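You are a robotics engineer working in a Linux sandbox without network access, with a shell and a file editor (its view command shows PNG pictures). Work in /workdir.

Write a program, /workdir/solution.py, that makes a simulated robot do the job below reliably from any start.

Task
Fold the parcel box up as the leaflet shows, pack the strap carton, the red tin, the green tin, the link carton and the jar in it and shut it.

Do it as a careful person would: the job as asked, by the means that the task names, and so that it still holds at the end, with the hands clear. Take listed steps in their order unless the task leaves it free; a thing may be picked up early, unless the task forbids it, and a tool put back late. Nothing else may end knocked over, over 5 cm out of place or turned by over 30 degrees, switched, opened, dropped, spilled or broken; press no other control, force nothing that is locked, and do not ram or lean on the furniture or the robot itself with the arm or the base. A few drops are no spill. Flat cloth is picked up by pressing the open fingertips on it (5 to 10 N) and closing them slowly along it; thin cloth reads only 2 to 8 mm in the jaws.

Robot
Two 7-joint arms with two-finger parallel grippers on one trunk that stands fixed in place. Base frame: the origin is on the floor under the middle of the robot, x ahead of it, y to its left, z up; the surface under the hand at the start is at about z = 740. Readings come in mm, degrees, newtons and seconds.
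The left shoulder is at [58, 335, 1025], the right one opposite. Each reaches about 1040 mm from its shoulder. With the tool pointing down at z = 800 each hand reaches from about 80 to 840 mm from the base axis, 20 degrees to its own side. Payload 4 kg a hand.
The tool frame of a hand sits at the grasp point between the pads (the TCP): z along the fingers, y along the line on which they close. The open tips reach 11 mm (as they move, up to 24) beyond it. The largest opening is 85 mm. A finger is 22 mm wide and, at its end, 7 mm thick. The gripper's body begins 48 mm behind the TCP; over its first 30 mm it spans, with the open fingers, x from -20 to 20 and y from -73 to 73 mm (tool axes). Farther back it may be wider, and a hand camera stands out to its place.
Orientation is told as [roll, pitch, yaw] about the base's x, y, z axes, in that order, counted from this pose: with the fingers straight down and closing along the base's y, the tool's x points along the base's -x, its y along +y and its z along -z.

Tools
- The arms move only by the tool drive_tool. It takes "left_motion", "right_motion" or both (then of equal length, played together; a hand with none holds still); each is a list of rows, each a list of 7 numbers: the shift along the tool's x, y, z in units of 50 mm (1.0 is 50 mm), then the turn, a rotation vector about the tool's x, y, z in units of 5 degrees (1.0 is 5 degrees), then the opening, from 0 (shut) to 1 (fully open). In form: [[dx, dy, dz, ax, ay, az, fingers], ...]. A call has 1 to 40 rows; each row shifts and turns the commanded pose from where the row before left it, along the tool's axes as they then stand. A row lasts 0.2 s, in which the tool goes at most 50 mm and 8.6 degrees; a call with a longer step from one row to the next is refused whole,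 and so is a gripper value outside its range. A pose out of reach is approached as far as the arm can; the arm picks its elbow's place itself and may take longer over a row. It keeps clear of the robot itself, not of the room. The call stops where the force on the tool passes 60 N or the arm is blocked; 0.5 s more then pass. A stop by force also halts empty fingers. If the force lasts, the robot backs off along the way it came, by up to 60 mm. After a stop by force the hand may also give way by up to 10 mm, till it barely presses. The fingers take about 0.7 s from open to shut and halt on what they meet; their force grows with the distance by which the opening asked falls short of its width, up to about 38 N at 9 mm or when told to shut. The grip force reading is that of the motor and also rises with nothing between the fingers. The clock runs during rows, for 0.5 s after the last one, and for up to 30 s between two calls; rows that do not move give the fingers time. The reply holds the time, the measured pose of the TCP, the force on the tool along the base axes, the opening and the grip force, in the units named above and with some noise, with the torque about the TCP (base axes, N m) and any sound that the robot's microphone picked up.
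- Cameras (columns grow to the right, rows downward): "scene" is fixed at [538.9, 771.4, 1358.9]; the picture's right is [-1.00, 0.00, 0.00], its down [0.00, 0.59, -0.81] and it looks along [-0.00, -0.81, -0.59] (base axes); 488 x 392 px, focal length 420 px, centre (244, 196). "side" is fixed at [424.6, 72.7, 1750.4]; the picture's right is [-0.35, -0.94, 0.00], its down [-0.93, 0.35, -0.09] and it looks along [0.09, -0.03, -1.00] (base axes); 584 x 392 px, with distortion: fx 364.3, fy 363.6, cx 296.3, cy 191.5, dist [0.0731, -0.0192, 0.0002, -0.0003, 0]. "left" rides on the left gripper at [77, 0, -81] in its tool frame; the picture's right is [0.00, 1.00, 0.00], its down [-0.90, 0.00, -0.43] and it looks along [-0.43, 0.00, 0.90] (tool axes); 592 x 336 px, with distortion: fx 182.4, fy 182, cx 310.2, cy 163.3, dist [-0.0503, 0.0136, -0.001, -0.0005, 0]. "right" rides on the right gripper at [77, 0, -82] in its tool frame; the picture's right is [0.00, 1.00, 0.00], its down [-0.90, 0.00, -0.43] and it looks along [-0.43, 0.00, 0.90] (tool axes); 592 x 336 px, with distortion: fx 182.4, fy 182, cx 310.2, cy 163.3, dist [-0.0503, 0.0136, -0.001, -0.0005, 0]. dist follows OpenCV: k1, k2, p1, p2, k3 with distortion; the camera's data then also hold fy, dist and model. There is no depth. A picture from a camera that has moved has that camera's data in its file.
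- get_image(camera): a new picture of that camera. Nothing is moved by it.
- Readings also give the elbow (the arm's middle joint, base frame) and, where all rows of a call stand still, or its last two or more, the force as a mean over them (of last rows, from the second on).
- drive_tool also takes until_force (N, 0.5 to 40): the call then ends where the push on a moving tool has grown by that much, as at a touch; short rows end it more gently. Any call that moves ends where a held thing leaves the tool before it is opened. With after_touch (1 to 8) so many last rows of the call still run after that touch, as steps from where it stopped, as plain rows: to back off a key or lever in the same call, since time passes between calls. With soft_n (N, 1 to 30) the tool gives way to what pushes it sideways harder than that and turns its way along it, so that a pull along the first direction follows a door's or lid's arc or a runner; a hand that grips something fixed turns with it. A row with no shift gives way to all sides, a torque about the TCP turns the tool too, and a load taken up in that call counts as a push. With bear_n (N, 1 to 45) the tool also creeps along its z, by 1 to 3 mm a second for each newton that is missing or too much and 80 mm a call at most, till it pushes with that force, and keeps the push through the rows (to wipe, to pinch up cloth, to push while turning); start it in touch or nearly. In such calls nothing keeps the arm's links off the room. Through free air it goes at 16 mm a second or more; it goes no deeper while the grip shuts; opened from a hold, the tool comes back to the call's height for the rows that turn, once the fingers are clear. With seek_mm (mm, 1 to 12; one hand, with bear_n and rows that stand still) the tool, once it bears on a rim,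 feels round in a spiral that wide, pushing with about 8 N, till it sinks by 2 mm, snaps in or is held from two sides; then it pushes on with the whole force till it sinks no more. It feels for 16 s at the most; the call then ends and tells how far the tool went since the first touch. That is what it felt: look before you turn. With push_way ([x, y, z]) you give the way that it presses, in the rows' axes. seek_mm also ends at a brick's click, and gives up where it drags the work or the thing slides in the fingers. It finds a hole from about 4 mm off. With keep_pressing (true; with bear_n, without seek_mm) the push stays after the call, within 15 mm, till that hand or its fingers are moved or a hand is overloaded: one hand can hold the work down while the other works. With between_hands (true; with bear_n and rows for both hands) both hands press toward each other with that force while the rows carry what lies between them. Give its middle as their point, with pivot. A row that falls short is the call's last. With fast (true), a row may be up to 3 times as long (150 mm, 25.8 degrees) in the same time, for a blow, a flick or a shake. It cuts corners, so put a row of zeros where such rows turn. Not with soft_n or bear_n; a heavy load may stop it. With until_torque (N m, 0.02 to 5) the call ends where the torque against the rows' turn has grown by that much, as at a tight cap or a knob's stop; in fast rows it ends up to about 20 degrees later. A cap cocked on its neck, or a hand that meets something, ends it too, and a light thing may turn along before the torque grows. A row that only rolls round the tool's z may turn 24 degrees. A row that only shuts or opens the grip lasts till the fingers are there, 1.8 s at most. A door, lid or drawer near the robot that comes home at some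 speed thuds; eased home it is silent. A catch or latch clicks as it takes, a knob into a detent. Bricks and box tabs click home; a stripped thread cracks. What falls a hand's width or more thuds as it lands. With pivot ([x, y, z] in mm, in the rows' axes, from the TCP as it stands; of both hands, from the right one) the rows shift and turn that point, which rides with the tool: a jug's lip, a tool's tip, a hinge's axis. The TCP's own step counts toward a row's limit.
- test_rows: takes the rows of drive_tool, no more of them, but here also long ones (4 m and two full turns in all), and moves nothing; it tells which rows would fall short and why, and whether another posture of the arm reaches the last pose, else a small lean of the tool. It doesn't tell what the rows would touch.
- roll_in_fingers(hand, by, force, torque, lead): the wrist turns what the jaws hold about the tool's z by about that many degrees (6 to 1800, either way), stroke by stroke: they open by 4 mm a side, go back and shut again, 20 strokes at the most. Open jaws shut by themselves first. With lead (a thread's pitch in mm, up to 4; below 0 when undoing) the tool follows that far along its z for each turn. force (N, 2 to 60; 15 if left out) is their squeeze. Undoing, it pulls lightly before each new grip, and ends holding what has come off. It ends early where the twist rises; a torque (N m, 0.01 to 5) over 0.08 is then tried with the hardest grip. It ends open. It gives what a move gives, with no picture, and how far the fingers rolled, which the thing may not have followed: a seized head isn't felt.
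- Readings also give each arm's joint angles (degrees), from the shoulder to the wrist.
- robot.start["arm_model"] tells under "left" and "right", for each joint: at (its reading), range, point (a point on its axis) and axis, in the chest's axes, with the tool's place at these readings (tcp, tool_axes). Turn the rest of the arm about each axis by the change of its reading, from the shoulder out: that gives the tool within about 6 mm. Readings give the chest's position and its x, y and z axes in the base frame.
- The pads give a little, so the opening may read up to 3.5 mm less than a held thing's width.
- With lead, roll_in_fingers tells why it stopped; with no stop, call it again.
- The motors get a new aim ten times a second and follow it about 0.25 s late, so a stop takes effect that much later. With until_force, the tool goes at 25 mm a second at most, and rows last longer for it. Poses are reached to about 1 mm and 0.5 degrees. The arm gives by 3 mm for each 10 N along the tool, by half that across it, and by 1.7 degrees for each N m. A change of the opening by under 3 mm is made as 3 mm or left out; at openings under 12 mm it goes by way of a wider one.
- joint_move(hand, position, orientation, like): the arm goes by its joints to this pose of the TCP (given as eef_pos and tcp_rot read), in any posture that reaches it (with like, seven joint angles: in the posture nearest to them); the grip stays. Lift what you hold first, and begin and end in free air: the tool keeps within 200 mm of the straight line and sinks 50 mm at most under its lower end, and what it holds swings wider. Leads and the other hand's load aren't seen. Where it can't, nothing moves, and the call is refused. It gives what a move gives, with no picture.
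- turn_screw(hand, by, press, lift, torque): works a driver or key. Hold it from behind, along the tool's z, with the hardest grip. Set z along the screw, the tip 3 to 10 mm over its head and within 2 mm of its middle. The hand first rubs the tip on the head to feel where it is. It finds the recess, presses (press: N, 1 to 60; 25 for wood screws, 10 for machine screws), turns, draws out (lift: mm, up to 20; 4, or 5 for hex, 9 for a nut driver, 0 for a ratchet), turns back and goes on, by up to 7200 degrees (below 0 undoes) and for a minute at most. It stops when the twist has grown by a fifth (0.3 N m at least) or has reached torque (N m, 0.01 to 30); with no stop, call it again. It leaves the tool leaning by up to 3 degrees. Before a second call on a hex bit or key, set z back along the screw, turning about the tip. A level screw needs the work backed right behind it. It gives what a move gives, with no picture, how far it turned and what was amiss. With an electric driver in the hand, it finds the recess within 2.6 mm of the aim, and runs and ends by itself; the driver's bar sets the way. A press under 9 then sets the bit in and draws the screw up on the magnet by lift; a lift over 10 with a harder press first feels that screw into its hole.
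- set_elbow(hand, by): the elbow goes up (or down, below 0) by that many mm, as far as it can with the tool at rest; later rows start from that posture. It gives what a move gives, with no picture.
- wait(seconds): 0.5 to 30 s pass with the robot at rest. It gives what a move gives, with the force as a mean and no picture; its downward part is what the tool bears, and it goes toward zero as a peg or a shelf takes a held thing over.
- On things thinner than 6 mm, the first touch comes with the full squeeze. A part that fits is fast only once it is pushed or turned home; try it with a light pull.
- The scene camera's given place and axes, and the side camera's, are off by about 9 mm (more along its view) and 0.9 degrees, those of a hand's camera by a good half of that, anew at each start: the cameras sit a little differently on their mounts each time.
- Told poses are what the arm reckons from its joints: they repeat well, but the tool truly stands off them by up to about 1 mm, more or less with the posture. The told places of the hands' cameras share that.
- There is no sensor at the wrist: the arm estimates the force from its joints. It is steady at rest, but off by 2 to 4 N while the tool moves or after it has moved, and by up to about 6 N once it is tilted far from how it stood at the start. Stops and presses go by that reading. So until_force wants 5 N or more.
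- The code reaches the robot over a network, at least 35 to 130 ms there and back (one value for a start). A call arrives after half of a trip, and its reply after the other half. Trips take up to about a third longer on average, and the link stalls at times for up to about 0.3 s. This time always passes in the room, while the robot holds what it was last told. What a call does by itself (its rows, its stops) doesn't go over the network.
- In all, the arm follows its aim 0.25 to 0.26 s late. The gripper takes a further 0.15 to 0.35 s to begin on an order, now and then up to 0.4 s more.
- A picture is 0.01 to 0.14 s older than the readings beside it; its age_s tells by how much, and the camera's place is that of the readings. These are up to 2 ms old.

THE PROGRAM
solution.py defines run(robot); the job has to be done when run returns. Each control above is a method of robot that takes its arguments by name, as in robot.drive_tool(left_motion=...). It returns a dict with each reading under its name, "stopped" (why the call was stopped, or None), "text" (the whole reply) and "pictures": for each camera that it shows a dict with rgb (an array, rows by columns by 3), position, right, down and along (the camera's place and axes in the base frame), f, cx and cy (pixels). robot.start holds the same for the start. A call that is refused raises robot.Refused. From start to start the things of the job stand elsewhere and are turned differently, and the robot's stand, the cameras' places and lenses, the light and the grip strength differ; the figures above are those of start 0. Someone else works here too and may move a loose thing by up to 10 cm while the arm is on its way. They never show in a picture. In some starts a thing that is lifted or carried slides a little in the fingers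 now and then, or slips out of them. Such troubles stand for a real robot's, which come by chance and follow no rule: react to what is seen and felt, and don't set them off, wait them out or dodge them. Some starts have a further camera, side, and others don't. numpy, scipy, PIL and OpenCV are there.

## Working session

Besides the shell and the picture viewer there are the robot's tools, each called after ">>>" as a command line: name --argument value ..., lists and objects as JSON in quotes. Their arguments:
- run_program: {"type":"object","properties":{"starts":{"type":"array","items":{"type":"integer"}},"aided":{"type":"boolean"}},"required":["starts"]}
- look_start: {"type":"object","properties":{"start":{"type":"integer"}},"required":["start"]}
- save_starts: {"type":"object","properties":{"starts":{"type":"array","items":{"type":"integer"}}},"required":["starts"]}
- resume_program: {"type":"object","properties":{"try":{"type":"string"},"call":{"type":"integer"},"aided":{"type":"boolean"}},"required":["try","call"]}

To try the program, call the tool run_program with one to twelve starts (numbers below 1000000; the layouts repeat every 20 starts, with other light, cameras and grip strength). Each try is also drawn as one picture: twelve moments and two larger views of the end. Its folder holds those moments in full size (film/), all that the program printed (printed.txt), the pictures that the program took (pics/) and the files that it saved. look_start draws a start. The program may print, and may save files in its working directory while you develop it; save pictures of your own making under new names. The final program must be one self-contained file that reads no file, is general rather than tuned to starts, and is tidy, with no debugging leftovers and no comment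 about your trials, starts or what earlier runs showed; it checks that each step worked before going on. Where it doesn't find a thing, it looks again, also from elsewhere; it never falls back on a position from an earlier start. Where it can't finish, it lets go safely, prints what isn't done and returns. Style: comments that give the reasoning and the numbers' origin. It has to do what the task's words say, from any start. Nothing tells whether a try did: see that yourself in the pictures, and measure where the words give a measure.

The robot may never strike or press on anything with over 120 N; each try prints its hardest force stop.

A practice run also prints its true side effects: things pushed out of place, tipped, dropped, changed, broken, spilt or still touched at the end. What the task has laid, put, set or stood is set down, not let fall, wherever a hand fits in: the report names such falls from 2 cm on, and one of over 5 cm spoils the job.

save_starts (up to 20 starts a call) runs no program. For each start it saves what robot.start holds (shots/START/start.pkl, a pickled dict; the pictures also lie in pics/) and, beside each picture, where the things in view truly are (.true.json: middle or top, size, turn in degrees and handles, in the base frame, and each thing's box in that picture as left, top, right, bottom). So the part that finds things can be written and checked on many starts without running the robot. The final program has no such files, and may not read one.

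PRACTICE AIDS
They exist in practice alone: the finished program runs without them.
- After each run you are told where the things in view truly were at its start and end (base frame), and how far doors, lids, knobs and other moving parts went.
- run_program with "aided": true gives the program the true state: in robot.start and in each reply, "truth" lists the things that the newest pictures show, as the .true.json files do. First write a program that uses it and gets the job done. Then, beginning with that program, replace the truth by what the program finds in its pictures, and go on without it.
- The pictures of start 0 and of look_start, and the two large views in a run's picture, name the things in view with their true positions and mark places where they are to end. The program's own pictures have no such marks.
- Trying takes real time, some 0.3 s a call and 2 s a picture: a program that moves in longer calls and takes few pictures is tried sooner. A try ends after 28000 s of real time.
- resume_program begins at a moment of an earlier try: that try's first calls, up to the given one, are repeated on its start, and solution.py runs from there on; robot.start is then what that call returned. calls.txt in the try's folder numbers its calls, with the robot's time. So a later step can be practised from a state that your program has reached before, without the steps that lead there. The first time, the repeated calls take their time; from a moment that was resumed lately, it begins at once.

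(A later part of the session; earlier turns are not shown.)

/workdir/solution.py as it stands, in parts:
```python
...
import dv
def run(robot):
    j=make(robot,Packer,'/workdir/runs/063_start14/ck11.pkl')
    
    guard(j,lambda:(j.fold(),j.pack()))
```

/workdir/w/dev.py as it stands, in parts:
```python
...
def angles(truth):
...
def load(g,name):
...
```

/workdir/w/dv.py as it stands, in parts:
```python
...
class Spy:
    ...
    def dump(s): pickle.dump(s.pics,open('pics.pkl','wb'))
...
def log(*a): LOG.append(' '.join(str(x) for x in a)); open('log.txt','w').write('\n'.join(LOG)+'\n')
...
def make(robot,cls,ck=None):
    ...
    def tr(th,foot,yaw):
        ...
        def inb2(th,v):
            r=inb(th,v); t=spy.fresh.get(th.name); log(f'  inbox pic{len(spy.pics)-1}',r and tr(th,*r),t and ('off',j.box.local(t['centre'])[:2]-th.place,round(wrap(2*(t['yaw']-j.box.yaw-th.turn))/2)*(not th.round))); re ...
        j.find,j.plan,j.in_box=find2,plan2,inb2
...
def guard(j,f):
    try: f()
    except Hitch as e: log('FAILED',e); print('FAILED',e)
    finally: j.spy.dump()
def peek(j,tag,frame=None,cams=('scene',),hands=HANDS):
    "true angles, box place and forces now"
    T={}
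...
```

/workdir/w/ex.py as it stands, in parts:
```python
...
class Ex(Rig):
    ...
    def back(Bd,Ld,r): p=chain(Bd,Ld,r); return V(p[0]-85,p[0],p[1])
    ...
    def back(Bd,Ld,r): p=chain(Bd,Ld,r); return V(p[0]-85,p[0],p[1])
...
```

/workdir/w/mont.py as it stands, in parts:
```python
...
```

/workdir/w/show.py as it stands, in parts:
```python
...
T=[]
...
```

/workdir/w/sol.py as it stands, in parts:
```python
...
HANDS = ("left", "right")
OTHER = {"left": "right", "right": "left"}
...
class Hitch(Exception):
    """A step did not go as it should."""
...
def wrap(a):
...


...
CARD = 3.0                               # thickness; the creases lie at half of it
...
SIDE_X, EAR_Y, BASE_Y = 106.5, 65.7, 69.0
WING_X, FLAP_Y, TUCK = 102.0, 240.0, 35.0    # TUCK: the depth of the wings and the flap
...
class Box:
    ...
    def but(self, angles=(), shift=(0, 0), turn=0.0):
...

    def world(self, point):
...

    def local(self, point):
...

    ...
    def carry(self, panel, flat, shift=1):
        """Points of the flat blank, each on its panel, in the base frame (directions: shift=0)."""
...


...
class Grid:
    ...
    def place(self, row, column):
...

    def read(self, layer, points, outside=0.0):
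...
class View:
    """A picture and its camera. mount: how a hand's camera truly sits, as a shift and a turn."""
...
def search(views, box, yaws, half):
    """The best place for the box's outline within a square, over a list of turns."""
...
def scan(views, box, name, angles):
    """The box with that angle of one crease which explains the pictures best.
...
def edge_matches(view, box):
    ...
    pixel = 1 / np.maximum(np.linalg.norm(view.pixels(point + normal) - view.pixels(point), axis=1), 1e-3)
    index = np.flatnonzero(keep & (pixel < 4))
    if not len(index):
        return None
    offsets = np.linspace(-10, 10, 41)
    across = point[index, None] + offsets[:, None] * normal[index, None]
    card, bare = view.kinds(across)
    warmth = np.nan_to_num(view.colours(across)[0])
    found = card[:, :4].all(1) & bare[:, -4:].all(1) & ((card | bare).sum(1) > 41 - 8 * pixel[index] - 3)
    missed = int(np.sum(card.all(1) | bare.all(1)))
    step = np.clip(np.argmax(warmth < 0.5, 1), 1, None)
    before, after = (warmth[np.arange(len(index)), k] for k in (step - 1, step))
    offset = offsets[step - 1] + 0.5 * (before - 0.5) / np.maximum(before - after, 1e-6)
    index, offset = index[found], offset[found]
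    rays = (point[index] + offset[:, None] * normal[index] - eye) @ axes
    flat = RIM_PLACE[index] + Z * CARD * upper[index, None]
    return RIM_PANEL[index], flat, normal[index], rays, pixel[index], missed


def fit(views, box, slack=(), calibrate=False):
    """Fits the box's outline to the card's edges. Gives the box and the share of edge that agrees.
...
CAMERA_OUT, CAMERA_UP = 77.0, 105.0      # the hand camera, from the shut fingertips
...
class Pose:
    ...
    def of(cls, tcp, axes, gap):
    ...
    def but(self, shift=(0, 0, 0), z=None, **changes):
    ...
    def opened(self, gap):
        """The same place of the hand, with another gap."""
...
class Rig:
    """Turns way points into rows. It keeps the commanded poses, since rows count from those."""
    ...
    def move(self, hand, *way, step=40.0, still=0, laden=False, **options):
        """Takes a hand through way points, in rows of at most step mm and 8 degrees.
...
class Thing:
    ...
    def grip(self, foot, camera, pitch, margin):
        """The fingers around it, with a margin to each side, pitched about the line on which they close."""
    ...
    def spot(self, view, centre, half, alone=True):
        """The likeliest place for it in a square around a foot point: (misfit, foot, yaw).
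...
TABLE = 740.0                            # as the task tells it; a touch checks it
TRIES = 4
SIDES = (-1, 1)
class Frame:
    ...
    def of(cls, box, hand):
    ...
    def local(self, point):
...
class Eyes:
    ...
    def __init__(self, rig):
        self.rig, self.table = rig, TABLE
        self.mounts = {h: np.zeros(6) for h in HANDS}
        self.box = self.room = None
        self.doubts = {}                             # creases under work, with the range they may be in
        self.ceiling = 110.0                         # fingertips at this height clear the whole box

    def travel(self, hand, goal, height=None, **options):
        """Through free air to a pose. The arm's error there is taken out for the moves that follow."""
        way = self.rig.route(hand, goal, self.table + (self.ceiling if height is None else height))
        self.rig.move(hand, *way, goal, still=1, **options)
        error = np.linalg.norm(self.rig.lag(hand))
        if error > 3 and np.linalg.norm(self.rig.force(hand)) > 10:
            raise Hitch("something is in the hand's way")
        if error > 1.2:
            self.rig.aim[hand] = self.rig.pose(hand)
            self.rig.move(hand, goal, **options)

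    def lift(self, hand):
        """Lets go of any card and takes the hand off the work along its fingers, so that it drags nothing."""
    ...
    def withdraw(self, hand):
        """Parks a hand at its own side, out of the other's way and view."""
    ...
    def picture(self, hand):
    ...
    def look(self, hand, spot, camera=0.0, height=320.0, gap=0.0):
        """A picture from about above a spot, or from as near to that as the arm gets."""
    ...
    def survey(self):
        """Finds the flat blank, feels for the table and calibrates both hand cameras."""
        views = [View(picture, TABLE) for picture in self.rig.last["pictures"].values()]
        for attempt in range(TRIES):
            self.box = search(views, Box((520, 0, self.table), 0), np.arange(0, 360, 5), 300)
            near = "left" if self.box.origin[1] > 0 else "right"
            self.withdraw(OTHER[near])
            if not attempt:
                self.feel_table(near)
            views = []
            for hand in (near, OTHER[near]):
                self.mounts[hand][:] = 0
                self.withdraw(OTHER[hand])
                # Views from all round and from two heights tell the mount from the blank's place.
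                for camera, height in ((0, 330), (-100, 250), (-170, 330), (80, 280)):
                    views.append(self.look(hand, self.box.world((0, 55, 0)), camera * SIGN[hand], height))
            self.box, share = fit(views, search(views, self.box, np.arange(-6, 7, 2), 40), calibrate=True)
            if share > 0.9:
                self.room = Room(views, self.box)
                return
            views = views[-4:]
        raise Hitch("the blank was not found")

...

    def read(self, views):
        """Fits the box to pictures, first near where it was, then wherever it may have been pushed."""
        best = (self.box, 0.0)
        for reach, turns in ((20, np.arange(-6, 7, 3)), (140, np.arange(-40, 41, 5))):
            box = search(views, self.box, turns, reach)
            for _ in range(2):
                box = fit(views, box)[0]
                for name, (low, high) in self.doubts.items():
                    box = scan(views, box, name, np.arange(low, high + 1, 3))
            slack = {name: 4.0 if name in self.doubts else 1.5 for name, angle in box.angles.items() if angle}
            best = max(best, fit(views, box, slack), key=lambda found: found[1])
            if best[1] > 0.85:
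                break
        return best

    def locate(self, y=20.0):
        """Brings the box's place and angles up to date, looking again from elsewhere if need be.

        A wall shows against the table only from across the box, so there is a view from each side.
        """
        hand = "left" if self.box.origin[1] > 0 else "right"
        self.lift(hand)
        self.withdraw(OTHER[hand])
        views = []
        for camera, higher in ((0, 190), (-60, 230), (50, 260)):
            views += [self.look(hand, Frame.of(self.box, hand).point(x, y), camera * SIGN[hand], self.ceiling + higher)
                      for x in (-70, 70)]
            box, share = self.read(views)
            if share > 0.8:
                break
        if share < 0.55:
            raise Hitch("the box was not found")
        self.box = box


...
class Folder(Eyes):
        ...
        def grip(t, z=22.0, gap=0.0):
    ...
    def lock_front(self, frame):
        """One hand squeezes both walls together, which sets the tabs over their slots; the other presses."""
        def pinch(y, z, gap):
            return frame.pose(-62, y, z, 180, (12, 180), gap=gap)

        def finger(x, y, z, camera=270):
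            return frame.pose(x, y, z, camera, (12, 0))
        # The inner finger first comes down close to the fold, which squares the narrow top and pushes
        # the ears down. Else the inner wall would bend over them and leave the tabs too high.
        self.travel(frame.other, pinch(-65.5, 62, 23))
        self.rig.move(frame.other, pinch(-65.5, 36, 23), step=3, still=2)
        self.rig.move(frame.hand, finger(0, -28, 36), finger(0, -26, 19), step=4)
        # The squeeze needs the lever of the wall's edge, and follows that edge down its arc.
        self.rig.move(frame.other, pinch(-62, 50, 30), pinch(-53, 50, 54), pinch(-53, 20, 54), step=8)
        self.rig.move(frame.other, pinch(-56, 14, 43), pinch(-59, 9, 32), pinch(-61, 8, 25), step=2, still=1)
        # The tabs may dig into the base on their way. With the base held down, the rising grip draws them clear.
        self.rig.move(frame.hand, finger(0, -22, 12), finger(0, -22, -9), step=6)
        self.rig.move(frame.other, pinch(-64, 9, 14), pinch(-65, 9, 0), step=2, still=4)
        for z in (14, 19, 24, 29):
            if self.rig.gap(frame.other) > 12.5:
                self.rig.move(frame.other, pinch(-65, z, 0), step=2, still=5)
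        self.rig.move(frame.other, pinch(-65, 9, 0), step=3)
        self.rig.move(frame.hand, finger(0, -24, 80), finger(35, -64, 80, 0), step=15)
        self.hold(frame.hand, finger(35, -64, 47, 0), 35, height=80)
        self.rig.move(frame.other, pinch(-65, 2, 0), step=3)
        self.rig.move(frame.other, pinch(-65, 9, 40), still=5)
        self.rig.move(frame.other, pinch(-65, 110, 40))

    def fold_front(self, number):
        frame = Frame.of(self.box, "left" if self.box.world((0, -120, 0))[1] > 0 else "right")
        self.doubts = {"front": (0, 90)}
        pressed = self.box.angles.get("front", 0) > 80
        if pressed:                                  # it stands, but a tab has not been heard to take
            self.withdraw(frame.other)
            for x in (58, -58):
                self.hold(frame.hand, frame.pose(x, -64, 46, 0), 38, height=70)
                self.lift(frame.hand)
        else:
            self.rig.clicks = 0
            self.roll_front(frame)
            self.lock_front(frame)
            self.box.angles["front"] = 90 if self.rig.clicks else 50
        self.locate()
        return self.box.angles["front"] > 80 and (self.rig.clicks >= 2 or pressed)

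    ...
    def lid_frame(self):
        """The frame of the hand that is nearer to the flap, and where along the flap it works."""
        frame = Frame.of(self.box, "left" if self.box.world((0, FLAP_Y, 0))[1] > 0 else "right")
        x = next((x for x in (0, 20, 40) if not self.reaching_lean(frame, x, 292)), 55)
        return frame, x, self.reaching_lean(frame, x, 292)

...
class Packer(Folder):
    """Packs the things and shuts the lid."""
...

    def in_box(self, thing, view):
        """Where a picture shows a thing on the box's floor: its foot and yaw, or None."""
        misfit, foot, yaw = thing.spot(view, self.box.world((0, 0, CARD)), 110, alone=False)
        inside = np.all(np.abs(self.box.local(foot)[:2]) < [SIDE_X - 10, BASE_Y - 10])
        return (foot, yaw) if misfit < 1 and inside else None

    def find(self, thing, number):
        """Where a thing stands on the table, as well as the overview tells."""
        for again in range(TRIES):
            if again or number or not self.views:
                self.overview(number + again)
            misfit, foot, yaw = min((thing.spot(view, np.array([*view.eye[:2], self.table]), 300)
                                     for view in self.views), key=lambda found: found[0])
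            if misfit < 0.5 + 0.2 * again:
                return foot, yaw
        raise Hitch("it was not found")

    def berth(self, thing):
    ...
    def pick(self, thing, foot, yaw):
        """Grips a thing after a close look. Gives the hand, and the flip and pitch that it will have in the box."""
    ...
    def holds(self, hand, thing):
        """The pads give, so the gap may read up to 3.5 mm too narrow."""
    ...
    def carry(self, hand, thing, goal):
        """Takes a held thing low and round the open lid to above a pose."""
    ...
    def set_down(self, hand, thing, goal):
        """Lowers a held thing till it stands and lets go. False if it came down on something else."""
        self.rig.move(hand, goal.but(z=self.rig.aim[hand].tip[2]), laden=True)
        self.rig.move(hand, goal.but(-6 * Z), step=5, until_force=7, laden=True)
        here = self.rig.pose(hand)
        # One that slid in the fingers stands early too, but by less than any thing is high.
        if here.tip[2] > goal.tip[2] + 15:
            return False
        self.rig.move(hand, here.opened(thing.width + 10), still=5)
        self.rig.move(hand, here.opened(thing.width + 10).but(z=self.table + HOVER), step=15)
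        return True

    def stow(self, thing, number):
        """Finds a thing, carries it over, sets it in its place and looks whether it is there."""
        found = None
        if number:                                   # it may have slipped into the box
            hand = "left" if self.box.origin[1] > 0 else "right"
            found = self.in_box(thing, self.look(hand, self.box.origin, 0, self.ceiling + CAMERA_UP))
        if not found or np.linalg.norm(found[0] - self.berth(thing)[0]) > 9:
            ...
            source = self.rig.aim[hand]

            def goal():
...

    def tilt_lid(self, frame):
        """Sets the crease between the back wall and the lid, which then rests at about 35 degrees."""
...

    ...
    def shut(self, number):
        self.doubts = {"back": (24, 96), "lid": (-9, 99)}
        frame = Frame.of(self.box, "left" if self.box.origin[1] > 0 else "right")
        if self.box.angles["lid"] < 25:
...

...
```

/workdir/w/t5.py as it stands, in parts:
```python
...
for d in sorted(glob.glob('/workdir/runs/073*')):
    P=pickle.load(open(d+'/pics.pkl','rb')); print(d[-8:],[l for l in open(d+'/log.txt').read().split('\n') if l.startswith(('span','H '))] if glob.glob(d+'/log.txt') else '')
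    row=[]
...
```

```bash
cd /workdir/w; ./lg 1 | cut -c1-200
```

```text
== /workdir/runs/074_start14
STEP 11 call 289 t=653 raising the back wall []
  pic1 n315 share 1.00 box [422.4   6. ] 271.2 err [0.  0.6] -0.2 back=44(44) lid=0(0)
STEP 12 call 315 t=726 packing the strap carton []
  find [336.5 324. ] 96 err [ 1.5 -2. ] 3 tilt 0 z 0
  plan [336.5 324. ] ('left', 276.0, 0.0, 0)
  measure pic8 [335.5 326.2] 93 err [0.5 0.2] -0 tilt 0 z 0
  pic9 n339 share 0.00 box [422.4   6. ] 271.2 err [0.  0.6] -0.2
  inbox pic10 [398.4  44. ] 90 err [ 0.4 -1. ] -1 tilt 0 z 3 ('off', array([ 0.5, -0.6]), 0)
STEP 13 call 345 t=785 packing the red tin []
  find [502.5 238. ] 0 err [-1.5 -0. ] 0 tilt 0 z 0
  plan [502.5 238. ] ('left', 345, 0.0, 0)
  measure pic11 [503.4 238. ] 0 err [-0.6  0. ] 0 tilt 0 z 0
  pic12 n356 share 1.00 box [422.8   5.7] 271.2 err [-0.3  0.3] -0.2
  inbox pic13 [448.8  55.7] 0 err [ 0.8 -1.3] 0 tilt 0 z 3 ('off', array([-0.8,  1.3]), 0)
STEP 14 call 362 t=813 packing the green tin []
  find [ 541.9 -333. ] 0 err [-0.1  2. ] 0 tilt 0 z 0
  plan [ 541.9 -333. ] ('right', 0, 0.0, 0)
  measure pic14 [ 540.6 -334.3] 0 err [-1.4  0.7] 0 tilt 0 z 0
  pic15 n374 share 0.99 box [421.7   6.2] 271.3 err [0.3 1.3] -0.3
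  inbox pic16 [449.7 -43.8] 0 err [ 0.7 -0.8] 0 tilt 0 z 3 ('off', array([-0.2,  1.2]), 0)
STEP 15 call 380 t=844 packing the link carton []
  find [ 437.9 -251. ] 174 err [0.9 1. ] 3 tilt 0 z 0
  plan [ 437.9 -251. ] ('right', 354.0, 0.0, 0)
  measure pic17 [ 435.2 -251.9] 171 err [-1.8  0.1] -0 tilt 0 z 0
  pic18 n390 share 1.00 box [421.    6.5] 271.2 err [0.5 2. ] -0.2
  inbox pic19 [397.  -43.5] 0 err [-1.   2.5] -1 tilt 0 z 3 ('off', array([-0. ,  1.9]), 0)
STEP 16 call 396 t=875 packing the jar []
  find [ 434.  -358.7] 0 err [-2.   3.3] 0 tilt 0 z 0
  plan [ 434.  -358.7] ('right', 0, 180.0, 0)
  measure pic20 [ 435.3 -362.3] 0 err [-0.7 -0.3] 0 tilt 0 z 0
  pic21 n406 share 1.00 box [422.8   6.5] 271.3 err [0.5 0.2] -0.3
  inbox pic22 [454.8  10.5] 0 err [-0.2  1.5] 0 tilt 0 z 3 ('off', array([-1.7, -0.7]), 0)
STEP 17 call 412 t=902 shutting the lid []
  pic24 n431 share 0.97 box [434.4   8. ] 271.8 err [ -0.4 -11.4] 0.2 back=52(50) lid=37(35)
  pic26 n459 share 1.00 box [438.5   9.3] 271.8 err [ 0.3 -0.6] 0.2 back=90(87) lid=93(94)
```

```bash
cd /workdir/w; python3 show.py 074 9 12 24
```

```text
9 left cool,span [-0.13  0.64]
12 left cool,span [-0.14  0.66]
24 left cool,span [-0.12  0.71]
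```

View /workdir/w/a.png

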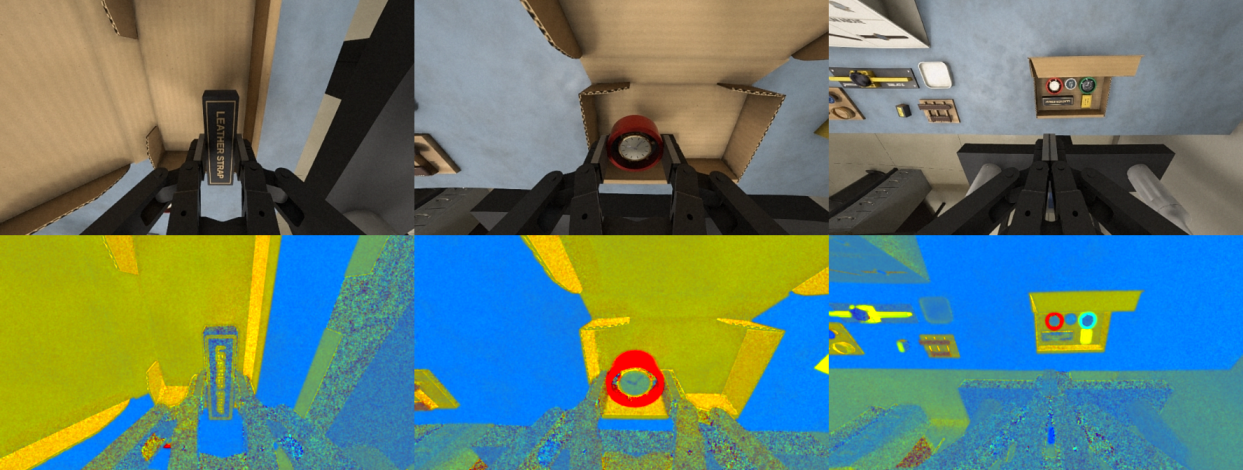

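```bash
cd /workdir/w; cat > t8.py <<'E'
import glob,pickle,sys
from sol import *
np.set_printoptions(precision=1,suppress=True,linewidth=200)
P=pickle.load(open(glob.glob('/workdir/runs/074*')[0]+'/pics.pkl','rb'))
for i in (22,23,24,25,26):
    p=P[i]; print(i,[(t['name'][-12:],t['centre'],t['yaw'],t['tilt']) for t in p['truth'] if t['name'] in('parcel box','jar')],p['box'].origin,{k:round(v) for k,v in p['box'].angles.items() if k in('back','lid','flap')})
V=[View(P[i],740.,P[i]['mount']) for i in (23,24)]
b=P[23]['box'].but({'back':50,'lid':35})
for d in (0,6,12):
    r,s=fit(V,b.but(shift=(d,0)),{'back':4,'lid':4}); print(d,r.origin,r.yaw,r.angles['back'],r.angles['lid'],s)
E
python3 t8.py; python3 mont.py 074 4 0.6 'film/*'
```

```text
22 [('parcel box', [423.0, 6.0, 741.0], -89.0, 0), ('jar', [455.0, 9.0, 757.0], -5.0, 0)] [422.8   6.5 740. ] {'flap': 75, 'back': 44, 'lid': 0}
23 [('parcel box', [423.0, 8.0, 741.0], -88.0, 0), ('jar', [455.0, 11.0, 757.0], -4.0, 0)] [422.8   6.5 740. ] {'flap': 75, 'back': 54, 'lid': 38}
24 [('parcel box', [423.0, 8.0, 741.0], -88.0, 0), ('jar', [455.0, 11.0, 757.0], -4.0, 0)] [422.8   6.5 740. ] {'flap': 75, 'back': 54, 'lid': 38}
25 [('parcel box', [438.0, 9.0, 741.0], -88.0, 0), ('jar', [469.0, 12.0, 757.0], -4.0, 0)] [434.4   8.  740. ] {'flap': 88, 'back': 88, 'lid': 92}
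26 [('parcel box', [438.0, 9.0, 741.0], -88.0, 0), ('jar', [469.0, 12.0, 757.0], -4.0, 0)] [434.4   8.  740. ] {'flap': 88, 'back': 88, 'lid': 92}
0 [423.    7.7 740. ] 271.70013932340345 50.380728724660294 34.67271114568887 1.0
6 [423.    7.7 740. ] 271.7300790029612 50.340465767775534 34.73630142805849 1.0
12 [421.4   7.7 740. ] 271.72141568399024 50.09463783554986 34.27847811959832 0.9895833333333334
(1536, 720) 12
```

```bash
cd /workdir/w; python3 - <<'E'
def sub(f,a,b):
    s=open('p/'+f).read(); assert a in s,(f,a); open('p/'+f,'w').write(s.replace(a,b))
sub('b_vision.py','''    found = card[:, :4].all(1) & bare[:, -4:].all(1) & ((card | bare).sum(1) > 41 - 8 * pixel[index] - 3)
    missed = int(np.sum(card.all(1) | bare.all(1)))
''','''    clear = (card | bare).sum(1) > 41 - 8 * pixel[index] - 3
    found = clear & card[:, :4].all(1) & bare[:, -4:].all(1)
    missed = int(np.sum(clear & ((card.sum(1) > 32) | (bare.sum(1) > 32)) & ~found))
''')
s=open('p/d_job.py').read()
old=s[s.index("    def read(self, views):"):s.index("    def locate(")]
new='''    def read(self, views):
        """Fits the box to pictures: where it was, else near there, else wherever it may have been pushed."""
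        best = (self.box, 0.0)
        for reach, turns in ((0, ()), (20, range(-6, 7, 3)), (140, range(-40, 41, 5))):
            box = search(views, self.box, turns, reach)
            for _ in range(2):
                for name, (low, high) in self.doubts.items():
                    box = scan(views, box, name, np.arange(low, high + 1, 3))
                slack = {name: 4.0 if name in self.doubts else 1.5 for name, angle in box.angles.items() if angle}
                box, share = fit(views, box, slack)
            best = max(best, (box, share), key=lambda found: found[1])
            if best[1] > 0.93:
                break
        return best

'''
open('p/d_job.py','w').write(s.replace(old,new))
sub('d_job.py','TRIES = 4','TRIES = 5')
sub('e_fold.py','''        self.doubts = {}
        for number in range(TRIES):
            try:
                if step(*arguments, number):
                    return
            except (Hitch, self.rig.robot.Refused) as hitch:
                print(f"{what}: {hitch}")
                self.locate()
        raise Hitch(f"{what} did not work")
''','''        self.doubts, lost = {}, False
        for number in range(TRIES):
            try:
                if lost:
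                    self.locate()
                    lost = False
                if step(*arguments, number):
                    return
            except (Hitch, self.rig.robot.Refused) as hitch:
                print(f"{what}: {hitch}")
                lost = True
        raise Hitch(f"{what} did not work")
''')
s=open('p/f_pack.py').read()
old=s[s.index("    def in_box("):s.index("    def find(")]
new='''    def in_box(self, thing, hand):
        """Looks where the box is, and where a thing stands on its floor: its foot and yaw, or None."""
        self.withdraw(OTHER[hand])
        view = self.look(hand, self.box.world((0, -20, 0)), 0, self.ceiling + CAMERA_UP)
        box, share = self.read([view])
        if share > 0.9:
            self.box = box
        else:
            self.locate()
        misfit, foot, yaw = thing.spot(view, self.box.world((0, 0, CARD)), 110, alone=False)
        inside = np.all(np.abs(self.box.local(foot)[:2]) < [SIDE_X - 10, BASE_Y - 10])
        return (foot, yaw) if misfit < 1 and inside else None

'''
s=s.replace(old,new)
old=s[s.index("    def stow("):s.index("    def tilt_lid(")]
new='''    def bring(self, thing, hand, flip, pitch):
        """Sets a held thing in its place. If that fails with it still in the fingers, it is put back."""
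        source = self.rig.aim[hand]

        def goal():
            foot, turn = self.berth(thing)
            return thing.grip(foot, turn + flip, pitch, 0).opened(source.gap)
        try:
            self.carry(hand, thing, goal())
            # This close, a picture is less exact than the last look was, but it shows if the box was moved.
            box, share = self.read([self.picture(hand)])
            if share > 0.8 and np.linalg.norm(box.origin - self.box.origin) + 2 * abs(box.yaw - self.box.yaw) > 6:
                self.box = box
            self.set_down(hand, thing, goal())
        except Hitch:
            if self.holds(hand, thing):
                self.carry(hand, thing, source)
                self.set_down(hand, thing, source)
            raise

    def stow(self, thing, number):
        """Finds a thing, takes it to its place and looks whether it is there."""
        # After a hitch it may have slipped into the box.
        found = number and self.in_box(thing, self.nearer_hand())
        if not found or np.linalg.norm(found[0] - self.berth(thing)[0]) > 9:
            hand, flip, pitch = self.pick(thing, *found or self.find(thing, number))
            self.bring(thing, hand, flip, pitch)
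            found = self.in_box(thing, hand)
        if found:
            self.packed[thing] = found
        return bool(found)

'''
s=s.replace(old,new)
s=s.replace('''"""Lowers a held thing till it stands and lets go. False if it came down on something else."""''','''"""Lowers a held thing till it stands, and lets go."""''')
s=s.replace('''            return False
        self.rig.move(hand, here.opened''','''            raise Hitch("it came down on something")
        self.rig.move(hand, here.opened''').replace('''step=15)
        return True
''','''step=15)
''')
s=s.replace('''Frame.of(self.box, "left" if self.box.origin[1] > 0 else "right")''','Frame.of(self.box, self.nearer_hand())')
s+='''

def run(robot):
    job = Packer(Rig(robot))
    stages = {"finding the blank": job.survey, "folding the box": job.fold, "packing and shutting it": job.pack}
    try:
        for stage in list(stages):
            stages[stage]()
            del stages[stage]
    except (Hitch, robot.Refused) as hitch:
        print(f"Gave up, since {hitch}. Not done: {', '.join(stages)}.")
    for hand in HANDS:
        try:
            job.withdraw(hand)
        except (Hitch, robot.Refused) as hitch:
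            print(f"The {hand} hand could not be taken clear: {hitch}")
'''
open('p/f_pack.py','w').write(s)
sub('d_job.py','''        hand = "left" if self.box.origin[1] > 0 else "right"
        self.lift(hand)''','''        hand = self.nearer_hand()
        self.lift(hand)''')
sub('d_job.py','''            near = "left" if self.box.origin[1] > 0 else "right"
''','''            near = self.nearer_hand()
''')
sub('d_job.py','''    def travel(self''','''    def nearer_hand(self, y=0.0):
        """The hand on whose side of the robot a point of the box's middle line lies."""
        return "left" if self.box.world((0, y, 0))[1] > 0 else "right"

    def travel(self''')
sub('e_fold.py','''"left" if self.box.world((0, -120, 0))[1] > 0 else "right"''','self.nearer_hand(-120)')
sub('e_fold.py','''"left" if self.box.world((0, FLAP_Y, 0))[1] > 0 else "right"''','self.nearer_hand(FLAP_Y)')
s=open('dv.py').read()
s=s.replace("r=inb(th,v); t=spy.fresh.get(th.name)","r=inb(th,v); t=spy.fresh.get(th.name)").replace("""log(f'  inbox pic{len(spy.pics)-1}',r and tr(th,*r),t and ('off',j.box.local(t['centre'])[:2]-th.place,round(wrap(2*(t['yaw']-j.box.yaw-th.turn))/2)*(not th.round)))""","""log(f'  inbox pic{len(spy.pics)-1}',bool(r),t and f"off {j.box.local(t['centre'])[:2]-th.place} {round(wrap(2*(t['yaw']-j.box.yaw-th.turn))/2)*(not th.round)} tilt {t['tilt']}")""")
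s=s.replace("    finally: j.spy.dump()","    finally: j.spy.dump()\n    for h in HANDS: j.withdraw(h)\n    log('END',j.rig.last['time_s'])")
open('dv.py','w').write(s)
E
cat > lq <<'E'
#!/bin/bash
# short logs of run N: only trouble, with the step it belongs to
for d in $(ls -d /workdir/runs/$1*); do echo "== $d"; python3 - $d <<'F'
import sys,re
step=None;last=''
for l in open(sys.argv[1]+'/log.txt').read().split('\n'):
    if l.startswith('STEP'): step=l; continue
    if 'held thing left the tool' in l and step and 'packing' not in step: continue
    if 'changed by as much as was asked' in l or 'heard: click' in l: continue
    bad=any(k in l for k in('HITCH','RETRY','FAILED','TXT','END'))
    m=re.search(r'share ([\d.]+) box .* err \[\s*(\S+)\s+(\S+)\s*\] (\S+)',l)
    if m and 'packing' not in (step or '') and (float(m[1])<0.85 or max(abs(float(m[2])),abs(float(m[3])))>3 or abs(float(m[4]))>1.5): bad=True
    m=re.search(r'inbox \S+ (\w+) off \[\s*(\S+)\s+(\S+)\s*\]',l)
    if m and (m[1]!='True' or max(abs(float(m[2])),abs(float(m[3])))>4): bad=True
    if bad:
        if step: print(step); step=None
        if 'END' in l or 'RETRY' in l: print(last[:150])
        print(re.sub(r'File "/workdir/w/sol.py", ','',l)[:260]); last=''
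    elif l.strip(): last=l
F
done
E
chmod +x lq; ./mk
```

```text
(no output)
```

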